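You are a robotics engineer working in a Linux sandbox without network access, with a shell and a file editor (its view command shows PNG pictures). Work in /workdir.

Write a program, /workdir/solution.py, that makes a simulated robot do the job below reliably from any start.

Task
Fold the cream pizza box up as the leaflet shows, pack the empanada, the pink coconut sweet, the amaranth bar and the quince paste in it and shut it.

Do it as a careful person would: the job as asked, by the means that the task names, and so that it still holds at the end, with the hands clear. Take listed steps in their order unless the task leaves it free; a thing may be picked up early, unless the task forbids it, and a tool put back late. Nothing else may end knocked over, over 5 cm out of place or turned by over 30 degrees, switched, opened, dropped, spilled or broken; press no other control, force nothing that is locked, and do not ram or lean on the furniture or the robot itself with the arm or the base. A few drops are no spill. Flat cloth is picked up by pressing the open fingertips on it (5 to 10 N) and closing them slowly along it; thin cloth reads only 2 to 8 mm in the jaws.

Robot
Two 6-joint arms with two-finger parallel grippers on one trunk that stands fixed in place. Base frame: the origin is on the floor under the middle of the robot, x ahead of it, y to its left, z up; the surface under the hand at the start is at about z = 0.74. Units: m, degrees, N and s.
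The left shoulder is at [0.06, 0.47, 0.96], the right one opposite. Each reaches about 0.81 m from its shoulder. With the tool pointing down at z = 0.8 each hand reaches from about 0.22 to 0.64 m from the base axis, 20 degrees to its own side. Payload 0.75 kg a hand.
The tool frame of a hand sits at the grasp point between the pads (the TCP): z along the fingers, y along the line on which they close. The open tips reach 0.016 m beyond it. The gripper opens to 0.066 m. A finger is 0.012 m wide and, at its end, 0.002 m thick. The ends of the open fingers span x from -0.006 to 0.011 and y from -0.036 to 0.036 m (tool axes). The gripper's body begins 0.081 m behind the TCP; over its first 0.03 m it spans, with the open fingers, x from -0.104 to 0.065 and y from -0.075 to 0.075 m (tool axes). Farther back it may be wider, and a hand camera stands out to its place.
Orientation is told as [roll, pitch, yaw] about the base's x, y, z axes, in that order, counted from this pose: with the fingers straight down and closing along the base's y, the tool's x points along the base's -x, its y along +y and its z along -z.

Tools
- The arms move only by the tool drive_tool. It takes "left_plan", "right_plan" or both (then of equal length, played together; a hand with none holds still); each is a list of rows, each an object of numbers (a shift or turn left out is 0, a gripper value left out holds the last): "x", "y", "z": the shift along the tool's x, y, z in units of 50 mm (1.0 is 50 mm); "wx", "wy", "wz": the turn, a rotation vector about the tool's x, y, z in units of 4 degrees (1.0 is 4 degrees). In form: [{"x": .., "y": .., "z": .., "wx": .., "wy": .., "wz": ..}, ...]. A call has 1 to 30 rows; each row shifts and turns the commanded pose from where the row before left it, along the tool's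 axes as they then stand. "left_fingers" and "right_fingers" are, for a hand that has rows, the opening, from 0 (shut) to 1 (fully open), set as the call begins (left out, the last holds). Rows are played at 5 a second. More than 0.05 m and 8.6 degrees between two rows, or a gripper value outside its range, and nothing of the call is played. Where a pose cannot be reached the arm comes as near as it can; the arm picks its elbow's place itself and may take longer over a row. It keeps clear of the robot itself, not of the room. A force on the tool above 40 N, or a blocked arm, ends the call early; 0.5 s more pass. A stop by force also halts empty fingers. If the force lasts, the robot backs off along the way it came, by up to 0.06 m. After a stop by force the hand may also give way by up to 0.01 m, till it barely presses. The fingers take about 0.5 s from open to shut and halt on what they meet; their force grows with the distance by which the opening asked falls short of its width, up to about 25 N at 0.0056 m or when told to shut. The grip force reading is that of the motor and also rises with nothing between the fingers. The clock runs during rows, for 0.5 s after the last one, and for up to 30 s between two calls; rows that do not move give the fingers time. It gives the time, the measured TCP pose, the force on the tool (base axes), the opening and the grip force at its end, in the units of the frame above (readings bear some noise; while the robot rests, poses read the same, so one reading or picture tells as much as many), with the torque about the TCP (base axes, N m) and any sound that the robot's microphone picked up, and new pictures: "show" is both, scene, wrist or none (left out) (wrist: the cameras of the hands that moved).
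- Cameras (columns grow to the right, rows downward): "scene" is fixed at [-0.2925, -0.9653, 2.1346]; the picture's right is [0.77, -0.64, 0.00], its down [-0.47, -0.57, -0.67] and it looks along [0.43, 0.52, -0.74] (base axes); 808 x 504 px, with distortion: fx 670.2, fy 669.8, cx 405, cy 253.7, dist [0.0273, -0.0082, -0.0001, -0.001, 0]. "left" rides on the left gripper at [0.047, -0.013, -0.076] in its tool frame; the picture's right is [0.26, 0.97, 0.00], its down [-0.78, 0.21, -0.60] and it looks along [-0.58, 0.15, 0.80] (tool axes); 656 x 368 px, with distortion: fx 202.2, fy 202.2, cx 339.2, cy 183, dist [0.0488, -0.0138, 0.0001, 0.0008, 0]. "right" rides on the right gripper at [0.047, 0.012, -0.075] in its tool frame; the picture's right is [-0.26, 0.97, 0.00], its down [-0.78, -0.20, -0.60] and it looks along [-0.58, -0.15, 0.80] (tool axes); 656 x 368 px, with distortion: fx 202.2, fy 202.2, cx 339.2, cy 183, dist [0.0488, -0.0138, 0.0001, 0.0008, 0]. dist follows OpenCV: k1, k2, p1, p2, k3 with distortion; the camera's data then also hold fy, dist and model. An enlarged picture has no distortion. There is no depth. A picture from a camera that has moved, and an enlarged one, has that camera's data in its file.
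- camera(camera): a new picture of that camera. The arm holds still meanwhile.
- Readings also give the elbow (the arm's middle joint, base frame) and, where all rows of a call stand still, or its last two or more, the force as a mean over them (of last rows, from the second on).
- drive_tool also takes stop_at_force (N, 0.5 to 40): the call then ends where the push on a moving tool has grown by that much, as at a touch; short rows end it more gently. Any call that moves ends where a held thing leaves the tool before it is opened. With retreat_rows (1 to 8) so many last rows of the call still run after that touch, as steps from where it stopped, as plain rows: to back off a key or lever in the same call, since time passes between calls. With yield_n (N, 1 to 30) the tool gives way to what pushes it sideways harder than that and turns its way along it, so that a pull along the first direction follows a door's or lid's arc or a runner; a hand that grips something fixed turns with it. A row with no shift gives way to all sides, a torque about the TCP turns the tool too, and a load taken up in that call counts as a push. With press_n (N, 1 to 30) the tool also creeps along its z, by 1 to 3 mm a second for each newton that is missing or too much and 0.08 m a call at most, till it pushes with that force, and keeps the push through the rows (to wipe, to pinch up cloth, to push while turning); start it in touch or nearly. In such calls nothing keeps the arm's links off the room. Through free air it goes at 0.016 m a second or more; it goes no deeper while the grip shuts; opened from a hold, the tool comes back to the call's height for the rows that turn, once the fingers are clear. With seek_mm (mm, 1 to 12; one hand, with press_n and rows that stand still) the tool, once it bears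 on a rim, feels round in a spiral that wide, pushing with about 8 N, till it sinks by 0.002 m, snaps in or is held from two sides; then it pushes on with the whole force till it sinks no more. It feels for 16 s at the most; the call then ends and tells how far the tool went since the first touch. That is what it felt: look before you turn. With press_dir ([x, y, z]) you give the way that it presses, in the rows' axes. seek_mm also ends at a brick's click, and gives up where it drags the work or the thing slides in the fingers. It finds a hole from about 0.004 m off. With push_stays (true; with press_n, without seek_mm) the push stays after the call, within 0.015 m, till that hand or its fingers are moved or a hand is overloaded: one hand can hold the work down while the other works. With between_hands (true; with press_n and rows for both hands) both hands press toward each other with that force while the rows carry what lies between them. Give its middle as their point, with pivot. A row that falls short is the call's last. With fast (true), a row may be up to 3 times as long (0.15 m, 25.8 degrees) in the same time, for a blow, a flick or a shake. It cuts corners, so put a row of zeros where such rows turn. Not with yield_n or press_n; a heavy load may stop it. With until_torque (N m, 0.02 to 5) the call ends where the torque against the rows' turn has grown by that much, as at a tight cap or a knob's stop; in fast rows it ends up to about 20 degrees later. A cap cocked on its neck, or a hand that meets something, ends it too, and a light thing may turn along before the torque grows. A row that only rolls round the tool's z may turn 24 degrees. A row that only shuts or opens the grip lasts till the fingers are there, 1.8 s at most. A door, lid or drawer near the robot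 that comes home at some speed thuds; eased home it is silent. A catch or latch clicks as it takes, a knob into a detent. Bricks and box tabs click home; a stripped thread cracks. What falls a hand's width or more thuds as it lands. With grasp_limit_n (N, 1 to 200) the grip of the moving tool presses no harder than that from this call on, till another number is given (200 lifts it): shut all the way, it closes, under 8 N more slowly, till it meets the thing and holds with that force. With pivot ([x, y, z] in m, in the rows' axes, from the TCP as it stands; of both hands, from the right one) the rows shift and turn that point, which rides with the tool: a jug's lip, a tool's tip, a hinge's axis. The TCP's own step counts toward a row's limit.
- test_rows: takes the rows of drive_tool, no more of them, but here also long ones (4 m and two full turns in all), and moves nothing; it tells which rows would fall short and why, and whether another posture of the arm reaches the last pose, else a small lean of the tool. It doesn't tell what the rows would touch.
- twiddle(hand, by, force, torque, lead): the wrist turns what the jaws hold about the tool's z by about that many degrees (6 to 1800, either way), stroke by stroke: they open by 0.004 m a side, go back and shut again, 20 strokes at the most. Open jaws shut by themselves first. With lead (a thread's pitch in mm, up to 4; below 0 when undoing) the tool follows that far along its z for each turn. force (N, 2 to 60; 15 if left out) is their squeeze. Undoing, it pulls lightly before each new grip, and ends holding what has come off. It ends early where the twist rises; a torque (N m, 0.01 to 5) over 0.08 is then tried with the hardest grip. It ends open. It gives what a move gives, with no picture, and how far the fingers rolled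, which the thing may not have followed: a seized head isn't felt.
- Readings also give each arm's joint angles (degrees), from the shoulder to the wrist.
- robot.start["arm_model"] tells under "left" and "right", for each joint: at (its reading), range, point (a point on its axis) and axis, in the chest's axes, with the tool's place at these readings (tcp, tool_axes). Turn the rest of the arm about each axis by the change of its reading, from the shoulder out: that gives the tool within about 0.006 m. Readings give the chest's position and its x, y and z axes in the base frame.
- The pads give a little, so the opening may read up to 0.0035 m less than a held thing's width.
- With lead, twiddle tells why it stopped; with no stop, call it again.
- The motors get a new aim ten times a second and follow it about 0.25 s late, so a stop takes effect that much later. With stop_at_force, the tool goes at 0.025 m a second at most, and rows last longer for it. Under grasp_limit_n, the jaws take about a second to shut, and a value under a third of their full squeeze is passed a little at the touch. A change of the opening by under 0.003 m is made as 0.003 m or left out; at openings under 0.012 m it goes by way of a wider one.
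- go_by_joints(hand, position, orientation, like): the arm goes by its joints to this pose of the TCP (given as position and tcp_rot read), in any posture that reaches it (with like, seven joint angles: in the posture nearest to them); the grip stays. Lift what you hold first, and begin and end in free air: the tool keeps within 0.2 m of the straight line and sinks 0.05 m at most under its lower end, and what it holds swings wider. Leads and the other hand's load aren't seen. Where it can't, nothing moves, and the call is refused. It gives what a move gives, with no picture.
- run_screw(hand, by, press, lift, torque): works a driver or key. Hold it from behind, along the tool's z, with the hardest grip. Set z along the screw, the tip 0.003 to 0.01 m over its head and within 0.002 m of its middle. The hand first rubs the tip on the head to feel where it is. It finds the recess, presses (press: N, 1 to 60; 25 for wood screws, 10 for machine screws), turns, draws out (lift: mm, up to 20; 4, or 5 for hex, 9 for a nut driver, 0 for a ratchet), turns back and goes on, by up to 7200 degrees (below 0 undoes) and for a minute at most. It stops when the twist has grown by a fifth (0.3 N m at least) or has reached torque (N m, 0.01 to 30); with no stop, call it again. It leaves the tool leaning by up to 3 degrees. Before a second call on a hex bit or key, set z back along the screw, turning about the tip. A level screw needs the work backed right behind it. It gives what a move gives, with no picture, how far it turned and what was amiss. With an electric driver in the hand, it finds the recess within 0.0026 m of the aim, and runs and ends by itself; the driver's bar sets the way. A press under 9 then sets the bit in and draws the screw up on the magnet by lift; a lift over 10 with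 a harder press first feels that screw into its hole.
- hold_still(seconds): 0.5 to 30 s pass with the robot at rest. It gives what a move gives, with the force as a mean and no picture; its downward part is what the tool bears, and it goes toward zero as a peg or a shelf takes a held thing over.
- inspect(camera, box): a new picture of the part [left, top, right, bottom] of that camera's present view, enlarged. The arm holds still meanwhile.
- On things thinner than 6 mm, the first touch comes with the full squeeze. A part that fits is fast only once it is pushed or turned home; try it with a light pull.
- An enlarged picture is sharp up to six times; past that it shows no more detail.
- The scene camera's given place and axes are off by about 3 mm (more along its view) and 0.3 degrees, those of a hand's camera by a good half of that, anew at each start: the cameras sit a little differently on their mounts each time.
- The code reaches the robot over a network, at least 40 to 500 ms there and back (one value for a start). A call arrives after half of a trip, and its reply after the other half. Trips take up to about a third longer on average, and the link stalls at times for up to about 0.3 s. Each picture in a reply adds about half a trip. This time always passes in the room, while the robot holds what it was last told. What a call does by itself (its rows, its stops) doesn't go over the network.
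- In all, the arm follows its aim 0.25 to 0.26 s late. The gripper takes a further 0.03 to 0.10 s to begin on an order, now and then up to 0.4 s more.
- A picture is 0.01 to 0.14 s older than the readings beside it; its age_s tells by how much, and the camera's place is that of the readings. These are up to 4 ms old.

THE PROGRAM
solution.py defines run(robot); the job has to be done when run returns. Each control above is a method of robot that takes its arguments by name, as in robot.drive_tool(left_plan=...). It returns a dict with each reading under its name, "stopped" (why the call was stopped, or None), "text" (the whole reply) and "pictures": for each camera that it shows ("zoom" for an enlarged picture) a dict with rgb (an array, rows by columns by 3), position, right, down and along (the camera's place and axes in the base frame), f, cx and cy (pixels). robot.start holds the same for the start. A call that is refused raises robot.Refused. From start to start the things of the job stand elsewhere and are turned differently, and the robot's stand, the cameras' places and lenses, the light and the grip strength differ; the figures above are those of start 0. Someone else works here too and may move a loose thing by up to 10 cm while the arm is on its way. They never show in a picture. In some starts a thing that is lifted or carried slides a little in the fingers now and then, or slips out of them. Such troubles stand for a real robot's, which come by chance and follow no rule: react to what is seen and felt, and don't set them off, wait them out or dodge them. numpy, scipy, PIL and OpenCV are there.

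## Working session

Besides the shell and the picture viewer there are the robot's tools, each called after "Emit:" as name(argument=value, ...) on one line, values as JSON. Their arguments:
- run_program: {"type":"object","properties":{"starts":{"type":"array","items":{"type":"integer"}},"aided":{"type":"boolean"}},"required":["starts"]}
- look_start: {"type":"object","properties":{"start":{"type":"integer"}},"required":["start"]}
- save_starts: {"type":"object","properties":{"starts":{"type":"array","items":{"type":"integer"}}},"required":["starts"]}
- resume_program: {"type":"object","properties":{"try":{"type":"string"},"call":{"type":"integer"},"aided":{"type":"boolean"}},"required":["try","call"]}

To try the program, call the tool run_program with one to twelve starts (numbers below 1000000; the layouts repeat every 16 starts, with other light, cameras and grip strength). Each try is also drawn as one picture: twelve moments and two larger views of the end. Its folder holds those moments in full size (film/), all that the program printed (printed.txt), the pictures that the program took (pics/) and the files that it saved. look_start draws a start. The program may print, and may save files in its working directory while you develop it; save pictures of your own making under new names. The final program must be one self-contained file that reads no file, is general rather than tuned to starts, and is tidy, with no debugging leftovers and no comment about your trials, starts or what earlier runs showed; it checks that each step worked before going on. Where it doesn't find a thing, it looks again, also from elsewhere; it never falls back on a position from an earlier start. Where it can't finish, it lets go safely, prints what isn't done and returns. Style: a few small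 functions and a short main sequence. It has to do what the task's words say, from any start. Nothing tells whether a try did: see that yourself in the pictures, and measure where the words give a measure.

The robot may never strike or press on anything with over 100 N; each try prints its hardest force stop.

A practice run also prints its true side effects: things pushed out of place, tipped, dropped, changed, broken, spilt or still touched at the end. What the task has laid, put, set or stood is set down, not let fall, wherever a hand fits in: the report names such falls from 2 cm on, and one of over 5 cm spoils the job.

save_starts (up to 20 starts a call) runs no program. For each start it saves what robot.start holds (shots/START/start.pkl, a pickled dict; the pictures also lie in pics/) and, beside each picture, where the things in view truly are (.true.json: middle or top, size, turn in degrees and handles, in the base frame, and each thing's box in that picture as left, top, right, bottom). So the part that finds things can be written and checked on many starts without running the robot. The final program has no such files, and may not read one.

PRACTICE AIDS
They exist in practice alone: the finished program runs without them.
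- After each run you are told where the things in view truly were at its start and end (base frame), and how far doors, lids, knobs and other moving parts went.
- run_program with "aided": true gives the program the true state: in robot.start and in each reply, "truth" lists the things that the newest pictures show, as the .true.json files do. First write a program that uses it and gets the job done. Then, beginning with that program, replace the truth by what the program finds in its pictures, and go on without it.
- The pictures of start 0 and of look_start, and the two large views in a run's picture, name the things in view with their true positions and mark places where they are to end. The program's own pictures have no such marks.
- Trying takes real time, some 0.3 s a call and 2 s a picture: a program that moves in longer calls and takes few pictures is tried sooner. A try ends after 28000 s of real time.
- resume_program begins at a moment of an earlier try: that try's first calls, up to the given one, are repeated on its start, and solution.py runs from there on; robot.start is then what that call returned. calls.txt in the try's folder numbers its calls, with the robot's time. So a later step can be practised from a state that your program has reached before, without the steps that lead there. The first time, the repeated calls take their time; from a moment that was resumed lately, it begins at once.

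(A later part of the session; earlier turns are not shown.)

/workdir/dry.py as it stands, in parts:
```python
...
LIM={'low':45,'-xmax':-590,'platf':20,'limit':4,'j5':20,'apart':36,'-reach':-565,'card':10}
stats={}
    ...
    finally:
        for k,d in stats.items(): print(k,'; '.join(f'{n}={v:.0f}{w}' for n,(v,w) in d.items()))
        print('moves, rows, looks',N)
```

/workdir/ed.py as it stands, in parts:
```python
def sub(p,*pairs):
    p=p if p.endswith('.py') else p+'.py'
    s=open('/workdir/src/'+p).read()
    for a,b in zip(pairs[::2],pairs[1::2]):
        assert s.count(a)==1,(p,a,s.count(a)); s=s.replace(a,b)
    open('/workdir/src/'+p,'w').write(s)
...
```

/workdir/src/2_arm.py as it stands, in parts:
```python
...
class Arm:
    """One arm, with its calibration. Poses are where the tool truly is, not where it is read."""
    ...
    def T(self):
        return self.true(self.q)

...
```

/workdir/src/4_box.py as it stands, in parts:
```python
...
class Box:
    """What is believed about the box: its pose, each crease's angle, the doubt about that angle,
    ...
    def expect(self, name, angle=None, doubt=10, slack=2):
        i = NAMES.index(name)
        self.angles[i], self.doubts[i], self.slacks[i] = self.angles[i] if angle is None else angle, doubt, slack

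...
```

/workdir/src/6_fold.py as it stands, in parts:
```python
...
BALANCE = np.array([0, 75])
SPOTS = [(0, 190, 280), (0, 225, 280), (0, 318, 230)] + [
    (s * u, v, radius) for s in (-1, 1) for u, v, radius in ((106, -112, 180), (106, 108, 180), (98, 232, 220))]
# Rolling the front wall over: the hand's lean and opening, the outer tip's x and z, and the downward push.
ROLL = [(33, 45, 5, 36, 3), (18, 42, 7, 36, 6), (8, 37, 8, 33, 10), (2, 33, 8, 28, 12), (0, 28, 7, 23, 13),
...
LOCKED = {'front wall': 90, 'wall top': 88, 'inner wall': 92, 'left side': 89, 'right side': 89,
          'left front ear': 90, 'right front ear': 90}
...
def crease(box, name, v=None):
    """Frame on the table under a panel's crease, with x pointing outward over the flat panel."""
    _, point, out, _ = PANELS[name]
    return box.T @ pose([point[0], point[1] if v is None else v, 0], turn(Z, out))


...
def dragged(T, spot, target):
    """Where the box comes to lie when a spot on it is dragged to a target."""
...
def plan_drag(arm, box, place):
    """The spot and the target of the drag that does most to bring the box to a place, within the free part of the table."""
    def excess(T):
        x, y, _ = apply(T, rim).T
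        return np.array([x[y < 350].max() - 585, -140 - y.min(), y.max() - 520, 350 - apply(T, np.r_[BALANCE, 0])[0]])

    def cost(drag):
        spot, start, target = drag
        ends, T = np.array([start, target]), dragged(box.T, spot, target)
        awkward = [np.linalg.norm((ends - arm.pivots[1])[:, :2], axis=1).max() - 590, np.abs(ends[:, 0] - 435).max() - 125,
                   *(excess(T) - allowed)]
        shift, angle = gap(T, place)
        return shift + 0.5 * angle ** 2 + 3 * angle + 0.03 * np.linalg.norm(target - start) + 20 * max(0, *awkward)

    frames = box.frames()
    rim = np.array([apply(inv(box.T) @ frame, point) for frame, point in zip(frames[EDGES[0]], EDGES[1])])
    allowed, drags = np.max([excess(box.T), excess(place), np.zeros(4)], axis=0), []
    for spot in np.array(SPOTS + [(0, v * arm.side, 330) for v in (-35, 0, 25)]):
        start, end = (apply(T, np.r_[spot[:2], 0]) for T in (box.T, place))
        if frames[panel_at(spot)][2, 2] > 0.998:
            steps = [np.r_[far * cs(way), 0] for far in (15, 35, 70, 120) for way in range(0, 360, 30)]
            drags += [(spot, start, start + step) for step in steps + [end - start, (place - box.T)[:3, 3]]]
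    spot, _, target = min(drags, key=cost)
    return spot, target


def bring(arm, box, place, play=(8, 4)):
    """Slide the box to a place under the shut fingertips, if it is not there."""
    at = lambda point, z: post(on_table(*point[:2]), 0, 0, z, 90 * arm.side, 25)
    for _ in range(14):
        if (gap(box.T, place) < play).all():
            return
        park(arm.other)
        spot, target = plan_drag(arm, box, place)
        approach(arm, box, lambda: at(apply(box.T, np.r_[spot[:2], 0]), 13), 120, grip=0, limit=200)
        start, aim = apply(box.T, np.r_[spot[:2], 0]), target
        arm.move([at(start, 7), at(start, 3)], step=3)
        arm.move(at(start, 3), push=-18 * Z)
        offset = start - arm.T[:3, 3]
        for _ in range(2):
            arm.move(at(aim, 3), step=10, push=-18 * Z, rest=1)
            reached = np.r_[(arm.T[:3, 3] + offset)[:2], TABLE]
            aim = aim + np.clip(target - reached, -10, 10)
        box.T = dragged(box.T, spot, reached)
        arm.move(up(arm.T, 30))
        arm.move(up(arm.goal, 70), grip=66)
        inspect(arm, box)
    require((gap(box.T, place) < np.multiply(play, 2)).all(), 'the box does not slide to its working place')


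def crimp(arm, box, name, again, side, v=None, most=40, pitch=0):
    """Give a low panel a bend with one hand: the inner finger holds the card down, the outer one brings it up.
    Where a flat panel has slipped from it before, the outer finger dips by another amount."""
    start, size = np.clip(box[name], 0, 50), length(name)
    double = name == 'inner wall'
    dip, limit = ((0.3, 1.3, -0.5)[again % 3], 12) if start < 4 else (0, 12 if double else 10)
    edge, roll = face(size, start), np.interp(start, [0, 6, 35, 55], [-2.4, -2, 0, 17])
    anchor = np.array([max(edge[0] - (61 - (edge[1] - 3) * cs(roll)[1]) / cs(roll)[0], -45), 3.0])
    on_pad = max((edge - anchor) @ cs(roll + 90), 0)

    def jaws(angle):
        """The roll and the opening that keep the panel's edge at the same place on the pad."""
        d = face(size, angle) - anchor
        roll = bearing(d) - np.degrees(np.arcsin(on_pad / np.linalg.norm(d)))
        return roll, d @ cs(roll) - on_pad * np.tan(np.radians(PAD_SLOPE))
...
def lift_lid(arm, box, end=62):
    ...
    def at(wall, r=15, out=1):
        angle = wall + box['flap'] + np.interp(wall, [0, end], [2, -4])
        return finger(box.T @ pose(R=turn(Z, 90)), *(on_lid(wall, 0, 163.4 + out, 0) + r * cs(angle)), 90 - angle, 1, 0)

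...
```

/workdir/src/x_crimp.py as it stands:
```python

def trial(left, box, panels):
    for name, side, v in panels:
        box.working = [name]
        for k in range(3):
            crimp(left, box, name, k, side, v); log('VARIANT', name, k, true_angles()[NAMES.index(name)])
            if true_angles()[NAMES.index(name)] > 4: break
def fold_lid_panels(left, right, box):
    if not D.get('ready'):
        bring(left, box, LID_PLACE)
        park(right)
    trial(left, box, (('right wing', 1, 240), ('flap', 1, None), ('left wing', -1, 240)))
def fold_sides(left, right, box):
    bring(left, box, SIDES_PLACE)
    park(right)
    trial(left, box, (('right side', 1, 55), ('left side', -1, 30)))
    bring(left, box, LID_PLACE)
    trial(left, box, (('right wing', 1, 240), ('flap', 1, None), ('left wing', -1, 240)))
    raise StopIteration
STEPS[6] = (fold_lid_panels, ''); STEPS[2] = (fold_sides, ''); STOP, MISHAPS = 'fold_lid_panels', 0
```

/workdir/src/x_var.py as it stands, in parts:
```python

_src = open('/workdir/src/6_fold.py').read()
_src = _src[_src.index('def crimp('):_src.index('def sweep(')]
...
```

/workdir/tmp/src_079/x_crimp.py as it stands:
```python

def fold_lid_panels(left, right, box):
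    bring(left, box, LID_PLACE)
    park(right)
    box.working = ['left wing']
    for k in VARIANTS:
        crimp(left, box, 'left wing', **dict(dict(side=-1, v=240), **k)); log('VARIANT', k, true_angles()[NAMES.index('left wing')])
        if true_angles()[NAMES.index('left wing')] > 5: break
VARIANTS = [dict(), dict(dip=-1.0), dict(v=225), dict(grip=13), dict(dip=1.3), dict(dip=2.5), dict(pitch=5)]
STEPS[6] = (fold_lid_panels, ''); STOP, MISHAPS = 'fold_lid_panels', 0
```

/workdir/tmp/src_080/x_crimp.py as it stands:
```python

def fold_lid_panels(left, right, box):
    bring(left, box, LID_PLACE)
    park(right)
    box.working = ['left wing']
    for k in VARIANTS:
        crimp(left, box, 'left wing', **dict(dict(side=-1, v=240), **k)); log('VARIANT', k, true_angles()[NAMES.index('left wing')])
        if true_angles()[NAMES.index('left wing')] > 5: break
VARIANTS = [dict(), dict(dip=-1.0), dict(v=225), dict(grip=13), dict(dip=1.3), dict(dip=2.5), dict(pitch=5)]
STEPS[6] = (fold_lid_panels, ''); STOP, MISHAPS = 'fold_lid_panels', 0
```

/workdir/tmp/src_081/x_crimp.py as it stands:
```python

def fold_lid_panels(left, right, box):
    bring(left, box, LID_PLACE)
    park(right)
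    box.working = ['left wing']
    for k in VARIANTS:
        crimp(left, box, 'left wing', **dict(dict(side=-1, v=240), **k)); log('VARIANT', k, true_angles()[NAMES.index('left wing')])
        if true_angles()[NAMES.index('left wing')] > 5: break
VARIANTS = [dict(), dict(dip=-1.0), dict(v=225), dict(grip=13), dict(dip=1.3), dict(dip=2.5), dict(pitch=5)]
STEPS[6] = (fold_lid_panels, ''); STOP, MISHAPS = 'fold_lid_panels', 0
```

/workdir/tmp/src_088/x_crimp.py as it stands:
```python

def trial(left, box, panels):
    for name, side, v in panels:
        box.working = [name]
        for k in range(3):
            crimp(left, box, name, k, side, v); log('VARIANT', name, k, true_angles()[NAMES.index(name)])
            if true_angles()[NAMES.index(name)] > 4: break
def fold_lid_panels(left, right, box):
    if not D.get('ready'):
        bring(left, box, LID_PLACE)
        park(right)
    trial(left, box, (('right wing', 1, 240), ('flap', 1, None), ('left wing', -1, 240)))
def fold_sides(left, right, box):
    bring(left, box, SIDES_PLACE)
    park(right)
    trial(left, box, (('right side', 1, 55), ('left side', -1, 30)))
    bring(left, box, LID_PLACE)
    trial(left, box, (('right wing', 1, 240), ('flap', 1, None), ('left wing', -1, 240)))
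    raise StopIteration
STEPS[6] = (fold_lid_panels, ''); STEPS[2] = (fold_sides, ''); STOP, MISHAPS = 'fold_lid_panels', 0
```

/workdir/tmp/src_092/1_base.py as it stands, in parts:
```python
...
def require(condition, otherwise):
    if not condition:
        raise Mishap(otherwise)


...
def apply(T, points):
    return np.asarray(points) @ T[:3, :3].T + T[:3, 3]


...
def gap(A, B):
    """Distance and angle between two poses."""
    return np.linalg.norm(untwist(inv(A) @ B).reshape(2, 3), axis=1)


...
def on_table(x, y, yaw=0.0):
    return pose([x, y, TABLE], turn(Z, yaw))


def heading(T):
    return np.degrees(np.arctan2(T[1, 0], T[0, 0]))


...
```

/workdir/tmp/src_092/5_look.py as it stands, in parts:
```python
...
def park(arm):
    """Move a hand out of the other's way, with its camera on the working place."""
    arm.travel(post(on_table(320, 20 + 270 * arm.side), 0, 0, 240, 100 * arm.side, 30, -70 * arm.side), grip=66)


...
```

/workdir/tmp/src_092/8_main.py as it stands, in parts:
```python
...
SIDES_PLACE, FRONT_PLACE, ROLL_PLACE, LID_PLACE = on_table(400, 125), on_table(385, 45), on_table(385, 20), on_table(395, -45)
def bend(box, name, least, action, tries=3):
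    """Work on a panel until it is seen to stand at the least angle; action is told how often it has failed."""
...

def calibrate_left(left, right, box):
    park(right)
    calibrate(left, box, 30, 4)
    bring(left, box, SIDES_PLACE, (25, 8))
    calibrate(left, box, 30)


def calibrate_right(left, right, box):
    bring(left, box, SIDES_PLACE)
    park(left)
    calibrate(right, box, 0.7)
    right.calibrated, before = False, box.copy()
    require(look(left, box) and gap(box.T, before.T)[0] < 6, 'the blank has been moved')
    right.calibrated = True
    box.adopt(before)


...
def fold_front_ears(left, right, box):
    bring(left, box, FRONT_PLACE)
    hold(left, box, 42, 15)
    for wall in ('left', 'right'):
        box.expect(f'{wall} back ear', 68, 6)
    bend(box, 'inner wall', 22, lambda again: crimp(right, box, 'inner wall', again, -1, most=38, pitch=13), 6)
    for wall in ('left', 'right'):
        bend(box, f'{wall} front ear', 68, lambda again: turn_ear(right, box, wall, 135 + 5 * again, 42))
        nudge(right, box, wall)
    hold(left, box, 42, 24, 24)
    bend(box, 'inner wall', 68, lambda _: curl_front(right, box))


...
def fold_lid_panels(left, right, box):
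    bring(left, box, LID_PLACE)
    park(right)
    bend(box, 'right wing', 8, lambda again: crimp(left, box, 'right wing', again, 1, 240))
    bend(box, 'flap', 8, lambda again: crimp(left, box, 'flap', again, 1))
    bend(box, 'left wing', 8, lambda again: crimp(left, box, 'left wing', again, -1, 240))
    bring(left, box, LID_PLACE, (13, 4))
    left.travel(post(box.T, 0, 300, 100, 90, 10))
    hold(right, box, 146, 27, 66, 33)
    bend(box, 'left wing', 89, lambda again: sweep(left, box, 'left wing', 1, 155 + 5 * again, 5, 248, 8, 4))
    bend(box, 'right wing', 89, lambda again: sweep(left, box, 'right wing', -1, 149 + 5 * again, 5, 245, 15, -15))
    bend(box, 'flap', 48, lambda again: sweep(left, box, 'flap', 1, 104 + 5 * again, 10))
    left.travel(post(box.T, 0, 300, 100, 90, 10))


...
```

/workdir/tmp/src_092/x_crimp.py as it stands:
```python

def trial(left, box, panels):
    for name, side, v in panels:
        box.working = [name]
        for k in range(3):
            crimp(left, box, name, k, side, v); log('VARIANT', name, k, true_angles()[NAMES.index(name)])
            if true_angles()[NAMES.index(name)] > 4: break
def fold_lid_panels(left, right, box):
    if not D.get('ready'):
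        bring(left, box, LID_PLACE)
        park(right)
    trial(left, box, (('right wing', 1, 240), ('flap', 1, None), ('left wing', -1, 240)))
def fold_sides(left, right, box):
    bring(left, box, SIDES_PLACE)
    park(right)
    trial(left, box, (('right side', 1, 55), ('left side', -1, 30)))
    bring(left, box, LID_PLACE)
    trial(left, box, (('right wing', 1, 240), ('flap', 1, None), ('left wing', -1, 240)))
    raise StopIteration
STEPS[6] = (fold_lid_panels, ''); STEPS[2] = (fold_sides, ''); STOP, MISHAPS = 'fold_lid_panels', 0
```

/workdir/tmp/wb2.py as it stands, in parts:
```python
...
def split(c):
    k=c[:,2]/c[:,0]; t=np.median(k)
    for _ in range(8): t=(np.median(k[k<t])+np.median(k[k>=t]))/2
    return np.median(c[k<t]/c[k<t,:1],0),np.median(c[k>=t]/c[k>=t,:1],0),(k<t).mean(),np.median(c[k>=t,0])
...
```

```bash
cd /workdir; cp -r src tmp/src_100; cat > tmp/e.py <<'EOF'
from ed import *
sub('src/6_fold.py',
"SPOTS = [(0, 190, 280), (0, 225, 280), (0, 318, 230)] + [", "SPOTS = [(0, 118, 300), (0, 190, 280), (0, 225, 280), (0, 318, 230)] + [",
"# Rolling the front wall over", """# Ways to take hold of a flat panel's edge: by how much the outer finger dips, and the hand leans along the crease.
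BITES = [(0.3, 10), (1.3, 0), (-0.5, 0), (0.3, -10), (0.3, 0), (1.3, 10)]
# Rolling the front wall over""",
"    require((gap(box.T, place) < np.multiply(play, 2)).all(), 'the box does not slide to its working place')",
"    require((gap(box.T, place) < np.add(play, (25, 8))).all(), 'the box does not slide to its working place')",
"def crimp(arm, box, name, again, side, v=None, most=40, pitch=0):", "def crimp(arm, box, name, again, side, v=None):",
"Where a flat panel has slipped from it before, the outer finger dips by another amount.", "Where a flat panel has slipped from it before, it takes hold in another way.",
"""    dip, limit = ((0.3, 1.3, -0.5)[again % 3], 12) if start < 4 else (0, 12 if double else 10)
""", """    dip, pitch = BITES[again % len(BITES)] if start < 4 else (0, 0)
    most, pitch, limit = (38, 13, 12) if double else (40, side * pitch, 12 if start < 4 else 10)
""",
"        angle = wall + box['flap'] + np.interp(wall, [0, end], [2, -4])", "        angle = wall + np.interp(wall, [0, end], [box['flap'] + 2, min(box['flap'] - 4, 54)])")
sub('src/8_main.py',
"def calibrate_left(", '''def start_folds(arm, box, place, panels):
    """Give flat panels their first bend, with the box at its place before and after."""
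    def action(again):
        bring(arm, box, place, (18, 6))
        crimp(arm, box, name, again, side, v)

    bring(arm, box, place)
    park(arm.other)
    for name, side, v in panels:
        bend(box, name, 8, action, 7)
    bring(arm, box, place, (13, 4))


def calibrate_left(''',
"""    bring(left, box, SIDES_PLACE)
    park(right)
    bend(box, 'right side', 8, lambda again: crimp(left, box, 'right side', again, 1, 55))
    bend(box, 'left side', 8, lambda again: crimp(left, box, 'left side', again, -1, 30))
    bring(left, box, SIDES_PLACE, (13, 4))
""", """    start_folds(left, box, SIDES_PLACE, [('right side', 1, 55), ('left side', -1, 30)])
""",
"""    bring(left, box, LID_PLACE)
    park(right)
    bend(box, 'right wing', 8, lambda again: crimp(left, box, 'right wing', again, 1, 240))
    bend(box, 'flap', 8, lambda again: crimp(left, box, 'flap', again, 1))
    bend(box, 'left wing', 8, lambda again: crimp(left, box, 'left wing', again, -1, 240))
    bring(left, box, LID_PLACE, (13, 4))
""", """    start_folds(left, box, LID_PLACE, [('right wing', 1, 240), ('flap', 1, None), ('left wing', -1, 240)])
""",
"crimp(right, box, 'inner wall', again, -1, most=38, pitch=13), 6)", "crimp(right, box, 'inner wall', again, -1), 7)")
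EOF
PYTHONPATH=. python3 tmp/e.py
cat > tmp/c5.py <<'EOF'
import sys; sys.path.insert(0,'/workdir')
from dry import *
left=Arm(Stub,'left'); S0=list(SPOTS); import dry
for wings in (0,92):
  for new in (0,1):
    dry.SPOTS[:]=S0[1-new:]
    for st in ((424,-41,5),(417,-34,8),(488,-25,8),(370,-60,-7),(400,31,2)):
        box=Box(on_table(*st))
        for n,a in {**LOCKED,'left back ear':90,'right back ear':90,'right wing':max(wings,15),'left wing':wings,'flap':max(wings-30,11)}.items(): box.expect(n,a)
        seq=[]
        for k in range(14):
            if (gap(box.T,LID_PLACE)<(8,4)).all(): break
            spot,t=plan_drag(left,box,LID_PLACE); seq.append(int(spot[1])); s=spot.astype(float); s[2]*=1.25
            p=apply(box.T,np.r_[spot[:2],0]); box.T=dragged(box.T,s,t+np.r_[np.random.randn(2)*2,0])
        print(wings,new,st,len(seq),seq[:8],box.T[:2,3].round(),round(heading(box.T),1))
EOF
python3 tmp/c5.py
```

```text
0 0 (424, -41, 5) 14 [225, 225, 225, 225, 225, 225, 225, 225] [419. -46.] 5.4
0 0 (417, -34, 8) 14 [225, 232, 225, 232, 225, 225, 225, 225] [394. -44.] 4.7
0 0 (488, -25, 8) 3 [232, 25, 225] [395. -46.] -0.3
0 0 (370, -60, -7) 4 [225, 25, 25, 232] [397. -40.] -3.2
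0 0 (400, 31, 2) 1 [225] [395. -45.] 2.6
0 1 (424, -41, 5) 14 [190, 225, 190, 225, 225, 190, 190, 225] [398. -46.] 5.4
0 1 (417, -34, 8) 14 [225, 232, 190, 190, 225, 190, 190, 225] [395. -44.] 5.8
0 1 (488, -25, 8) 3 [232, 25, 190] [398. -47.] 0.3
0 1 (370, -60, -7) 4 [225, 25, 25, 232] [396. -46.] -4.0
0 1 (400, 31, 2) 1 [190] [398. -42.] 2.3
92 0 (424, -41, 5) 14 [225, 225, 225, 225, 225, 225, 225, 225] [417. -45.] 5.6
92 0 (417, -34, 8) 14 [225, 225, 225, 225, 225, 225, 225, 225] [455. -39.] 5.1
92 0 (488, -25, 8) 14 [225, 225, 225, 225, 225, 225, 225, 225] [486. -32.] 8.3
92 0 (370, -60, -7) 14 [225, 25, 25, 225, 225, 225, 225, 225] [395. -47.] -4.3
92 0 (400, 31, 2) 1 [225] [397. -42.] 2.5
92 1 (424, -41, 5) 14 [190, 225, 190, 190, 225, 225, 190, 225] [395. -46.] 5.8
92 1 (417, -34, 8) 14 [225, 225, 190, 225, 190, 225, 190, 225] [425. -42.] 5.7
92 1 (488, -25, 8) 14 [190, 225, 190, 225, 190, 225, 190, 225] [492. -31.] 6.7
92 1 (370, -60, -7) 14 [225, 25, 25, 190, 190, 225, 190, 190] [394. -45.] -4.2
92 1 (400, 31, 2) 1 [190] [394. -44.] 2.5Traceback (most recent call last):
  File "/workdir/tmp/e.py", line 2, in <module>
    sub('src/6_fold.py',
    ~~~^^^^^^^^^^^^^^^^^
    "SPOTS = [(0, 190, 280), (0, 225, 280), (0, 318, 230)] + [", "SPOTS = [(0, 118, 300), (0, 190, 280), (0, 225, 280), (0, 318, 230)] + [",
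    ^^^^^^^^^^^^^^^^^^^^^^^^^^^^^^^^^^^^^^^^^^^^^^^^^^^^^^^^^^^^^^^^^^^^^^^^^^^^^^^^^^^^^^^^^^^^^^^^^^^^^^^^^^^^^^^^^^^^^^^^^^^^^^^^^^^^^^^^
    ...<10 lines>...
    """,
    ^^^^
    "        angle = wall + box['flap'] + np.interp(wall, [0, end], [2, -4])", "        angle = wall + np.interp(wall, [0, end], [box['flap'] + 2, min(box['flap'] - 4, 54)])")
    ^^^^^^^^^^^^^^^^^^^^^^^^^^^^^^^^^^^^^^^^^^^^^^^^^^^^^^^^^^^^^^^^^^^^^^^^^^^^^^^^^^^^^^^^^^^^^^^^^^^^^^^^^^^^^^^^^^^^^^^^^^^^^^^^^^^^^^^^^^^^^^^^^^^^^^^^^^^^^^^^^^^^^^^^^^^
  File "/workdir/ed.py", line 3, in sub
    s=open('/workdir/src/'+p).read()
      ~~~~^^^^^^^^^^^^^^^^^^^
FileNotFoundError: [Errno 2] No such file or directory: '/workdir/src/src/6_fold.py'
```

```bash
cd /workdir; sed -i "s#sub('src/#sub('#" tmp/e.py; PYTHONPATH=. python3 tmp/e.py; sed -i 's/for new in (0,1)/for new in (1,)/' tmp/c5.py; python3 tmp/c5.py; cat tmp/c4.py
```

```text
0 1 (424, -41, 5) 13 [118, 225, 118, 225, 118, 225, 225, 118] [397. -45.] 3.7
0 1 (417, -34, 8) 14 [118, 225, 118, 225, 118, 118, 118, 225] [396. -47.] 4.2
0 1 (488, -25, 8) 14 [118, 25, 225, 118, 225, 118, 225, 118] [396. -46.] 4.2
0 1 (370, -60, -7) 14 [118, 232, 118, 232, 225, 118, 232, 225] [396. -43.] -4.9
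0 1 (400, 31, 2) 1 [118] [399. -47.] 2.1
92 1 (424, -41, 5) 12 [118, 118, 225, 118, 118, 118, 118, 118] [400. -44.] 3.7
92 1 (417, -34, 8) 14 [118, 225, 118, 225, 118, 118, 225, 118] [396. -45.] 4.5
92 1 (488, -25, 8) 14 [118, 25, 225, 118, 225, 118, 118, 118] [395. -44.] 4.6
92 1 (370, -60, -7) 14 [118, 225, 25, 118, 118, 225, 225, 118] [392. -46.] -4.3
92 1 (400, 31, 2) 1 [118] [396. -42.] 2.1
import sys,json; sys.argv=sys.argv[:1]; __name__='x'
exec(open('/workdir/dry.py').read())
check=lambda a,q:None
for s in range(16):
    b=[t for t in json.load(open(f'/workdir/shots/{s}/pics/000_scene.true.json'))['things'] if t['name']=='cream pizza box'][0]
    left,right=Arm(Stub,'left'),Arm(Stub,'right'); left.other,right.other=right,left
    box=Box(on_table(1000*b['centre'][0],1000*b['centre'][1],b['yaw'])); BOX[:]=[box]; stats.clear(); L=[]
    def inspect(a,b,h=0): L.append('%d,%d:%d,%d,%d'%(*apply(inv(b.T)@a.T,TIP)[:2].round(),*untwist(inv(SIDES_PLACE)@b.T)[[0,1,5]].round()))
    try: bring(left,box,SIDES_PLACE,(25,8)); L.append('|'); bring(left,box,SIDES_PLACE)
    except Mishap as e: L.append(str(e))
    print(s,b['centre'][:2],b['yaw'],*L)
```

```bash
cd /workdir; python3 tmp/c4.py > tmp/c4_old.txt; cat > tmp/e.py <<'EOF'
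from ed import *
sub('6_fold.py',
'''    """The spot and the target of the drag that does most to bring the box to a place, within the free part of the table."""
''', '''    """The spot and the target of the drag that does most to bring the box to a place, within the free part
    of the table, and how much nearer that brings it."""
    def distance(T):
        shift, angle = gap(T, place)
        return shift + 0.5 * angle ** 2 + 3 * angle

''',
"""        shift, angle = gap(T, place)
        return shift + 0.5 * angle ** 2 + 3 * angle + 0.03 *""", """        return distance(T) + 0.03 *""",
"""    spot, _, target = min(drags, key=cost)
    return spot, target
""", """    best = min(drags, key=cost)
    return best[0], best[2], distance(box.T) - cost(best)
""",
"""        if (gap(box.T, place) < play).all():
            return
        park(arm.other)
        spot, target = plan_drag(arm, box, place)
""", """        if (gap(box.T, place) < play).all():
            return
        spot, target, gain = plan_drag(arm, box, place)
        if gain < 2 and (gap(box.T, place) < np.add(play, (6, 3))).all():
            return
        park(arm.other)
""")
EOF
PYTHONPATH=. python3 tmp/e.py; sed -i 's/spot,t=plan_drag(left,box,LID_PLACE); /spot,t,g=plan_drag(left,box,LID_PLACE)\n            if g<2 and (gap(box.T,LID_PLACE)<(14,7)).all(): break\n            /' tmp/c5.py; python3 tmp/c5.py; cut -c1-200 tmp/c4_old.txt | awk '{print $1, NF, $NF, $(NF-1)}' | tr '\n' ';'; echo; python3 tmp/c4.py | awk '{print $1, NF, $NF, $(NF-1)}' | tr '\n' ';'
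```

```text
0 1 (424, -41, 5) 1 [118] [397. -44.] 5.5
0 1 (417, -34, 8) 5 [118, 225, 118, 225, 118] [397. -47.] 5.6
0 1 (488, -25, 8) 7 [118, 25, 225, 118, 225, 118, 118] [394. -45.] 5.7
0 1 (370, -60, -7) 2 [118, 232] [386. -43.] -6.3
0 1 (400, 31, 2) 1 [118] [397. -43.] 2.1
92 1 (424, -41, 5) 2 [118, 118] [396. -44.] 5.5
92 1 (417, -34, 8) 6 [118, 225, 118, 118, 225, 118] [395. -43.] 5.6
92 1 (488, -25, 8) 7 [118, 25, 225, 118, 225, 118, 118] [396. -47.] 5.5
92 1 (370, -60, -7) 9 [118, 225, 25, 118, 225, 118, 225, 118] [388. -46.] -3.6
92 1 (400, 31, 2) 1 [118] [395. -48.] 2.1
0 9 0,-35:0,0,-1 0,318:-12,-2,-2;1 6 | 0,0:0,0,0;2 6 | 0,225:1,0,0;3 9 0,-35:-1,0,1 |;4 6 | 0,25:-1,0,3;5 7 | 0,190:0,0,0;6 6 | 0,318:7,0,1;7 6 | 0,25:0,0,-1;8 7 | 0,-35:0,0,0;9 7 0,-35:0,0,-1 |;10 7 | 0,318:7,0,1;11 12 | 0,118:1,0,0;12 6 | 0,225:2,0,0;13 9 | 0,-35:0,0,0;14 7 0,-35:0,0,-1 |;15 8 0,-35:0,0,1 |;
0 9 0,-35:0,0,-1 0,318:-12,-2,-2;1 6 | 0,0:0,0,0;2 6 | 0,225:1,0,0;3 9 0,-35:-1,0,1 |;4 6 | 0,25:-1,0,3;5 7 | 0,190:0,0,0;6 6 | 0,318:7,0,1;7 6 | 0,25:0,0,-1;8 7 | 0,-35:0,0,0;9 7 0,-35:0,0,-1 |;10 7 | 0,318:7,0,1;11 12 | 0,118:1,0,0;12 6 | 0,225:2,0,0;13 9 | 0,-35:0,0,0;14 7 0,-35:0,0,-1 |;15 8 0,-35:0,0,1 |;
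```

```bash
cd /workdir
cat > tmp/d2.py <<'EOF'
import sys,dry
from dry import *
for st in ((395,-45,0),(405,-52,6),(405,-52,-6),(385,-38,6)):
    left,right=Arm(Stub,'left'),Arm(Stub,'right'); left.other,right.other=right,left
    box=Box(on_table(*st)); BOX[:]=[box]; stats.clear(); dry.bring=lambda *a,**k:None
    for n,a in {**LOCKED,'left back ear':90,'right back ear':90}.items(): box.expect(n,a)
    left.grip=5
    try:
        for step in (fold_lid_panels,open_lid,shut): step(left,right,box)
    except Exception as e: print('EXC',repr(e))
    print('==',st)
    for k,d in stats.items(): print(' ',k.split('<')[0],'; '.join(f'{n}={v:.0f}' for n,(v,w) in d.items()))
EOF
python3 tmp/d2.py 2>&1 | cut -c1-100 | head -70
```

```text
EXC Mishap('the right hand has lost its hold')
== (395, -45, 0)
  crimp:149 l -reach=-570
  hold:51 r -reach=-566
  hold:52 r low=41
  hold:53 r low=41
EXC Mishap('the right hand has lost its hold')
== (405, -52, 6)
  crimp:149 l -reach=-570
  hold:52 r low=41
  hold:53 r low=41
EXC Mishap('the right hand has lost its hold')
== (405, -52, -6)
  crimp:149 l -reach=-578
  crimp:150 l -reach=-573
  crimp:151 l -reach=-573
  crimp:154 l -reach=-571
  hold:51 r -reach=-568
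  hold:52 r low=41
  hold:53 r low=41
EXC Mishap('the right hand has lost its hold')
== (385, -38, 6)
  crimp:149 l -reach=-570; l platf=6
  crimp:150 l platf=5
  crimp:151 l platf=5
  crimp:154 l platf=8
  hold:52 r low=41
  hold:53 r low=41
```

```bash
cd /workdir; sed -i 's/    left.grip=5/    left.grip=5; left.force=right.force=20/' tmp/d2.py; python3 tmp/d2.py 2>&1 | grep -v 'crimp\|hold:' | cut -c1-90 | head -50; cat > tmp/d3.py <<'EOF'
import sys,dry
from dry import *
dry.LIM.update({'platf':40,'-reach':-550,'card':25,'low':60})
for place,panels in (((395,-45),[('right wing',1,240),('flap',1,None),('left wing',-1,240)]),((400,125),[('right side',1,55),('left side',-1,30)])):
 for name,side,v in panels:
  for k in (4,0,3):
    stats.clear()
    for dx,dy,yaw in ((0,0,0),(-12,0,6),(12,-8,-6),(-12,0,-6),(12,-8,6)):
        left,right=Arm(Stub,'left'),Arm(Stub,'right'); left.other,right.other=right,left; left.grip=5
        box=Box(on_table(place[0]+dx,place[1]+dy,yaw)); BOX[:]=[box]; park(right)
        if place[1]<0:
            for n,a in {**LOCKED,'left back ear':90,'right back ear':90}.items(): box.expect(n,a)
        try: crimp(left,box,name,k,side,v)
        except Mishap as e: print(e)
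    m={}
    for f,d in stats.items():
        if 'crimp' in f:
            for n,(x,w) in d.items(): m[n]=min(m.get(n,9e9),x)
    print(name,BITES[k],{n:round(x) for n,x in m.items()})
EOF
python3 tmp/d3.py
```

```text
EXC Mishap('the lid does not stay shut')
== (395, -45, 0)
  sweep:180 l platf=20
  lift_lid:362 l -reach=-575
  raise_lid:390 l card=9
  raise_lid:391 l card=1
  tuck_lid:430 apart=35
EXC Mishap('the lid does not stay shut')
== (405, -52, 6)
  sweep:179 l platf=7
  sweep:180 l platf=3
  sweep:182 l platf=12
  lift_lid:362 l -reach=-580
  lift_lid:364 l -reach=-567
  raise_lid:390 l card=9
  raise_lid:391 l card=1
  tuck_lid:430 apart=35
EXC Mishap('the lid does not stay shut')
== (405, -52, -6)
  sweep:179 l -reach=-586; l -xmax=-602
  sweep:180 l -xmax=-608; l -reach=-581
  sweep:182 l -xmax=-599; l -reach=-571
  lift_lid:362 l -reach=-592
  lift_lid:364 l -reach=-580
  raise_lid:390 l card=9
  raise_lid:391 l card=1
  tuck_lid:430 apart=35
EXC Mishap('the lid does not stay shut')
== (385, -38, 6)
  sweep:179 l platf=6
  sweep:180 l platf=0
  sweep:182 l platf=0
  raise_lid:390 l card=9
  raise_lid:391 l card=1
  tuck_lid:430 apart=35
right wing (0.3, 0) {'l -reach': -570}
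right wing (0.3, 10) {'l -reach': -580}
right wing (0.3, -10) {'l -reach': -570, 'l j5': 17}
flap (0.3, 0) {'l -reach': -570}
flap (0.3, 10) {'l -reach': -570}
flap (0.3, -10) {'l -reach': -570}
left wing (0.3, 0) {'l -reach': -570, 'l platf': 2}
left wing (0.3, 10) {'l -reach': -570, 'l platf': 3}
left wing (0.3, -10) {'l -reach': -570, 'l platf': 0}
right side (0.3, 0) {'l -reach': -570}
right side (0.3, 10) {'l -reach': -588, 'l low': 58}
right side (0.3, -10) {'l -reach': -570, 'l low': 59, 'l j5': 15}
left side (0.3, 0) {'l -reach': -570, 'l platf': 16}
left side (0.3, 10) {'l -reach': -570, 'l platf': 18, 'l low': 58}
left side (0.3, -10) {'l -reach': -570, 'l platf': 14, 'l low': 59}
```

```bash
cd /workdir; sed -i 's/        return shift + 0.5 \* angle \*\* 2 + 3 \* angle/        return 0.6 * shift + 0.5 * angle ** 2 + 3 * angle/' src/6_fold.py; python3 tmp/c5.py;  python3 tmp/c4.py | awk '{print $1, NF, $NF, $(NF-1)}' | tr '\n' ';'
```

```text
0 1 (424, -41, 5) 3 [118, 225, 118] [399. -46.] 4.0
0 1 (417, -34, 8) 4 [225, 118, 225, 118] [399. -44.] 3.7
0 1 (488, -25, 8) 3 [232, 25, 190] [396. -46.] 0.4
0 1 (370, -60, -7) 6 [225, 25, 25, 225, 25, 118] [394. -46.] -2.5
0 1 (400, 31, 2) 1 [118] [395. -48.] 2.1
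92 1 (424, -41, 5) 3 [118, 225, 118] [397. -42.] 3.9
92 1 (417, -34, 8) 4 [225, 118, 225, 118] [399. -46.] 3.7
92 1 (488, -25, 8) 7 [118, 225, 118, 225, 118, 225, 118] [395. -47.] 3.4
92 1 (370, -60, -7) 5 [225, 25, 118, 225, 118] [392. -43.] -2.9
92 1 (400, 31, 2) 1 [118] [398. -43.] 2.1
0 8 | 0,118:0,0,0;1 6 | 0,0:0,0,0;2 6 | 0,225:1,0,0;3 9 0,-35:-1,0,1 |;4 6 | 0,25:-1,0,3;5 7 | 0,190:0,0,0;6 6 | 0,318:7,0,1;7 6 | 0,25:0,0,-1;8 7 | 0,-35:0,0,0;9 7 0,-35:0,0,-1 |;10 7 | 0,318:7,0,1;11 13 | 0,118:-1,0,0;12 6 | 0,225:2,0,0;13 9 | 0,118:1,0,0;14 7 0,-35:0,0,-1 |;15 8 0,-35:-1,0,1 |;
```

```bash
cd /workdir; rm -rf runs/10[1-6]_*/data; ./b.sh dev x_crimp.py
```

```text
16:51:36
```

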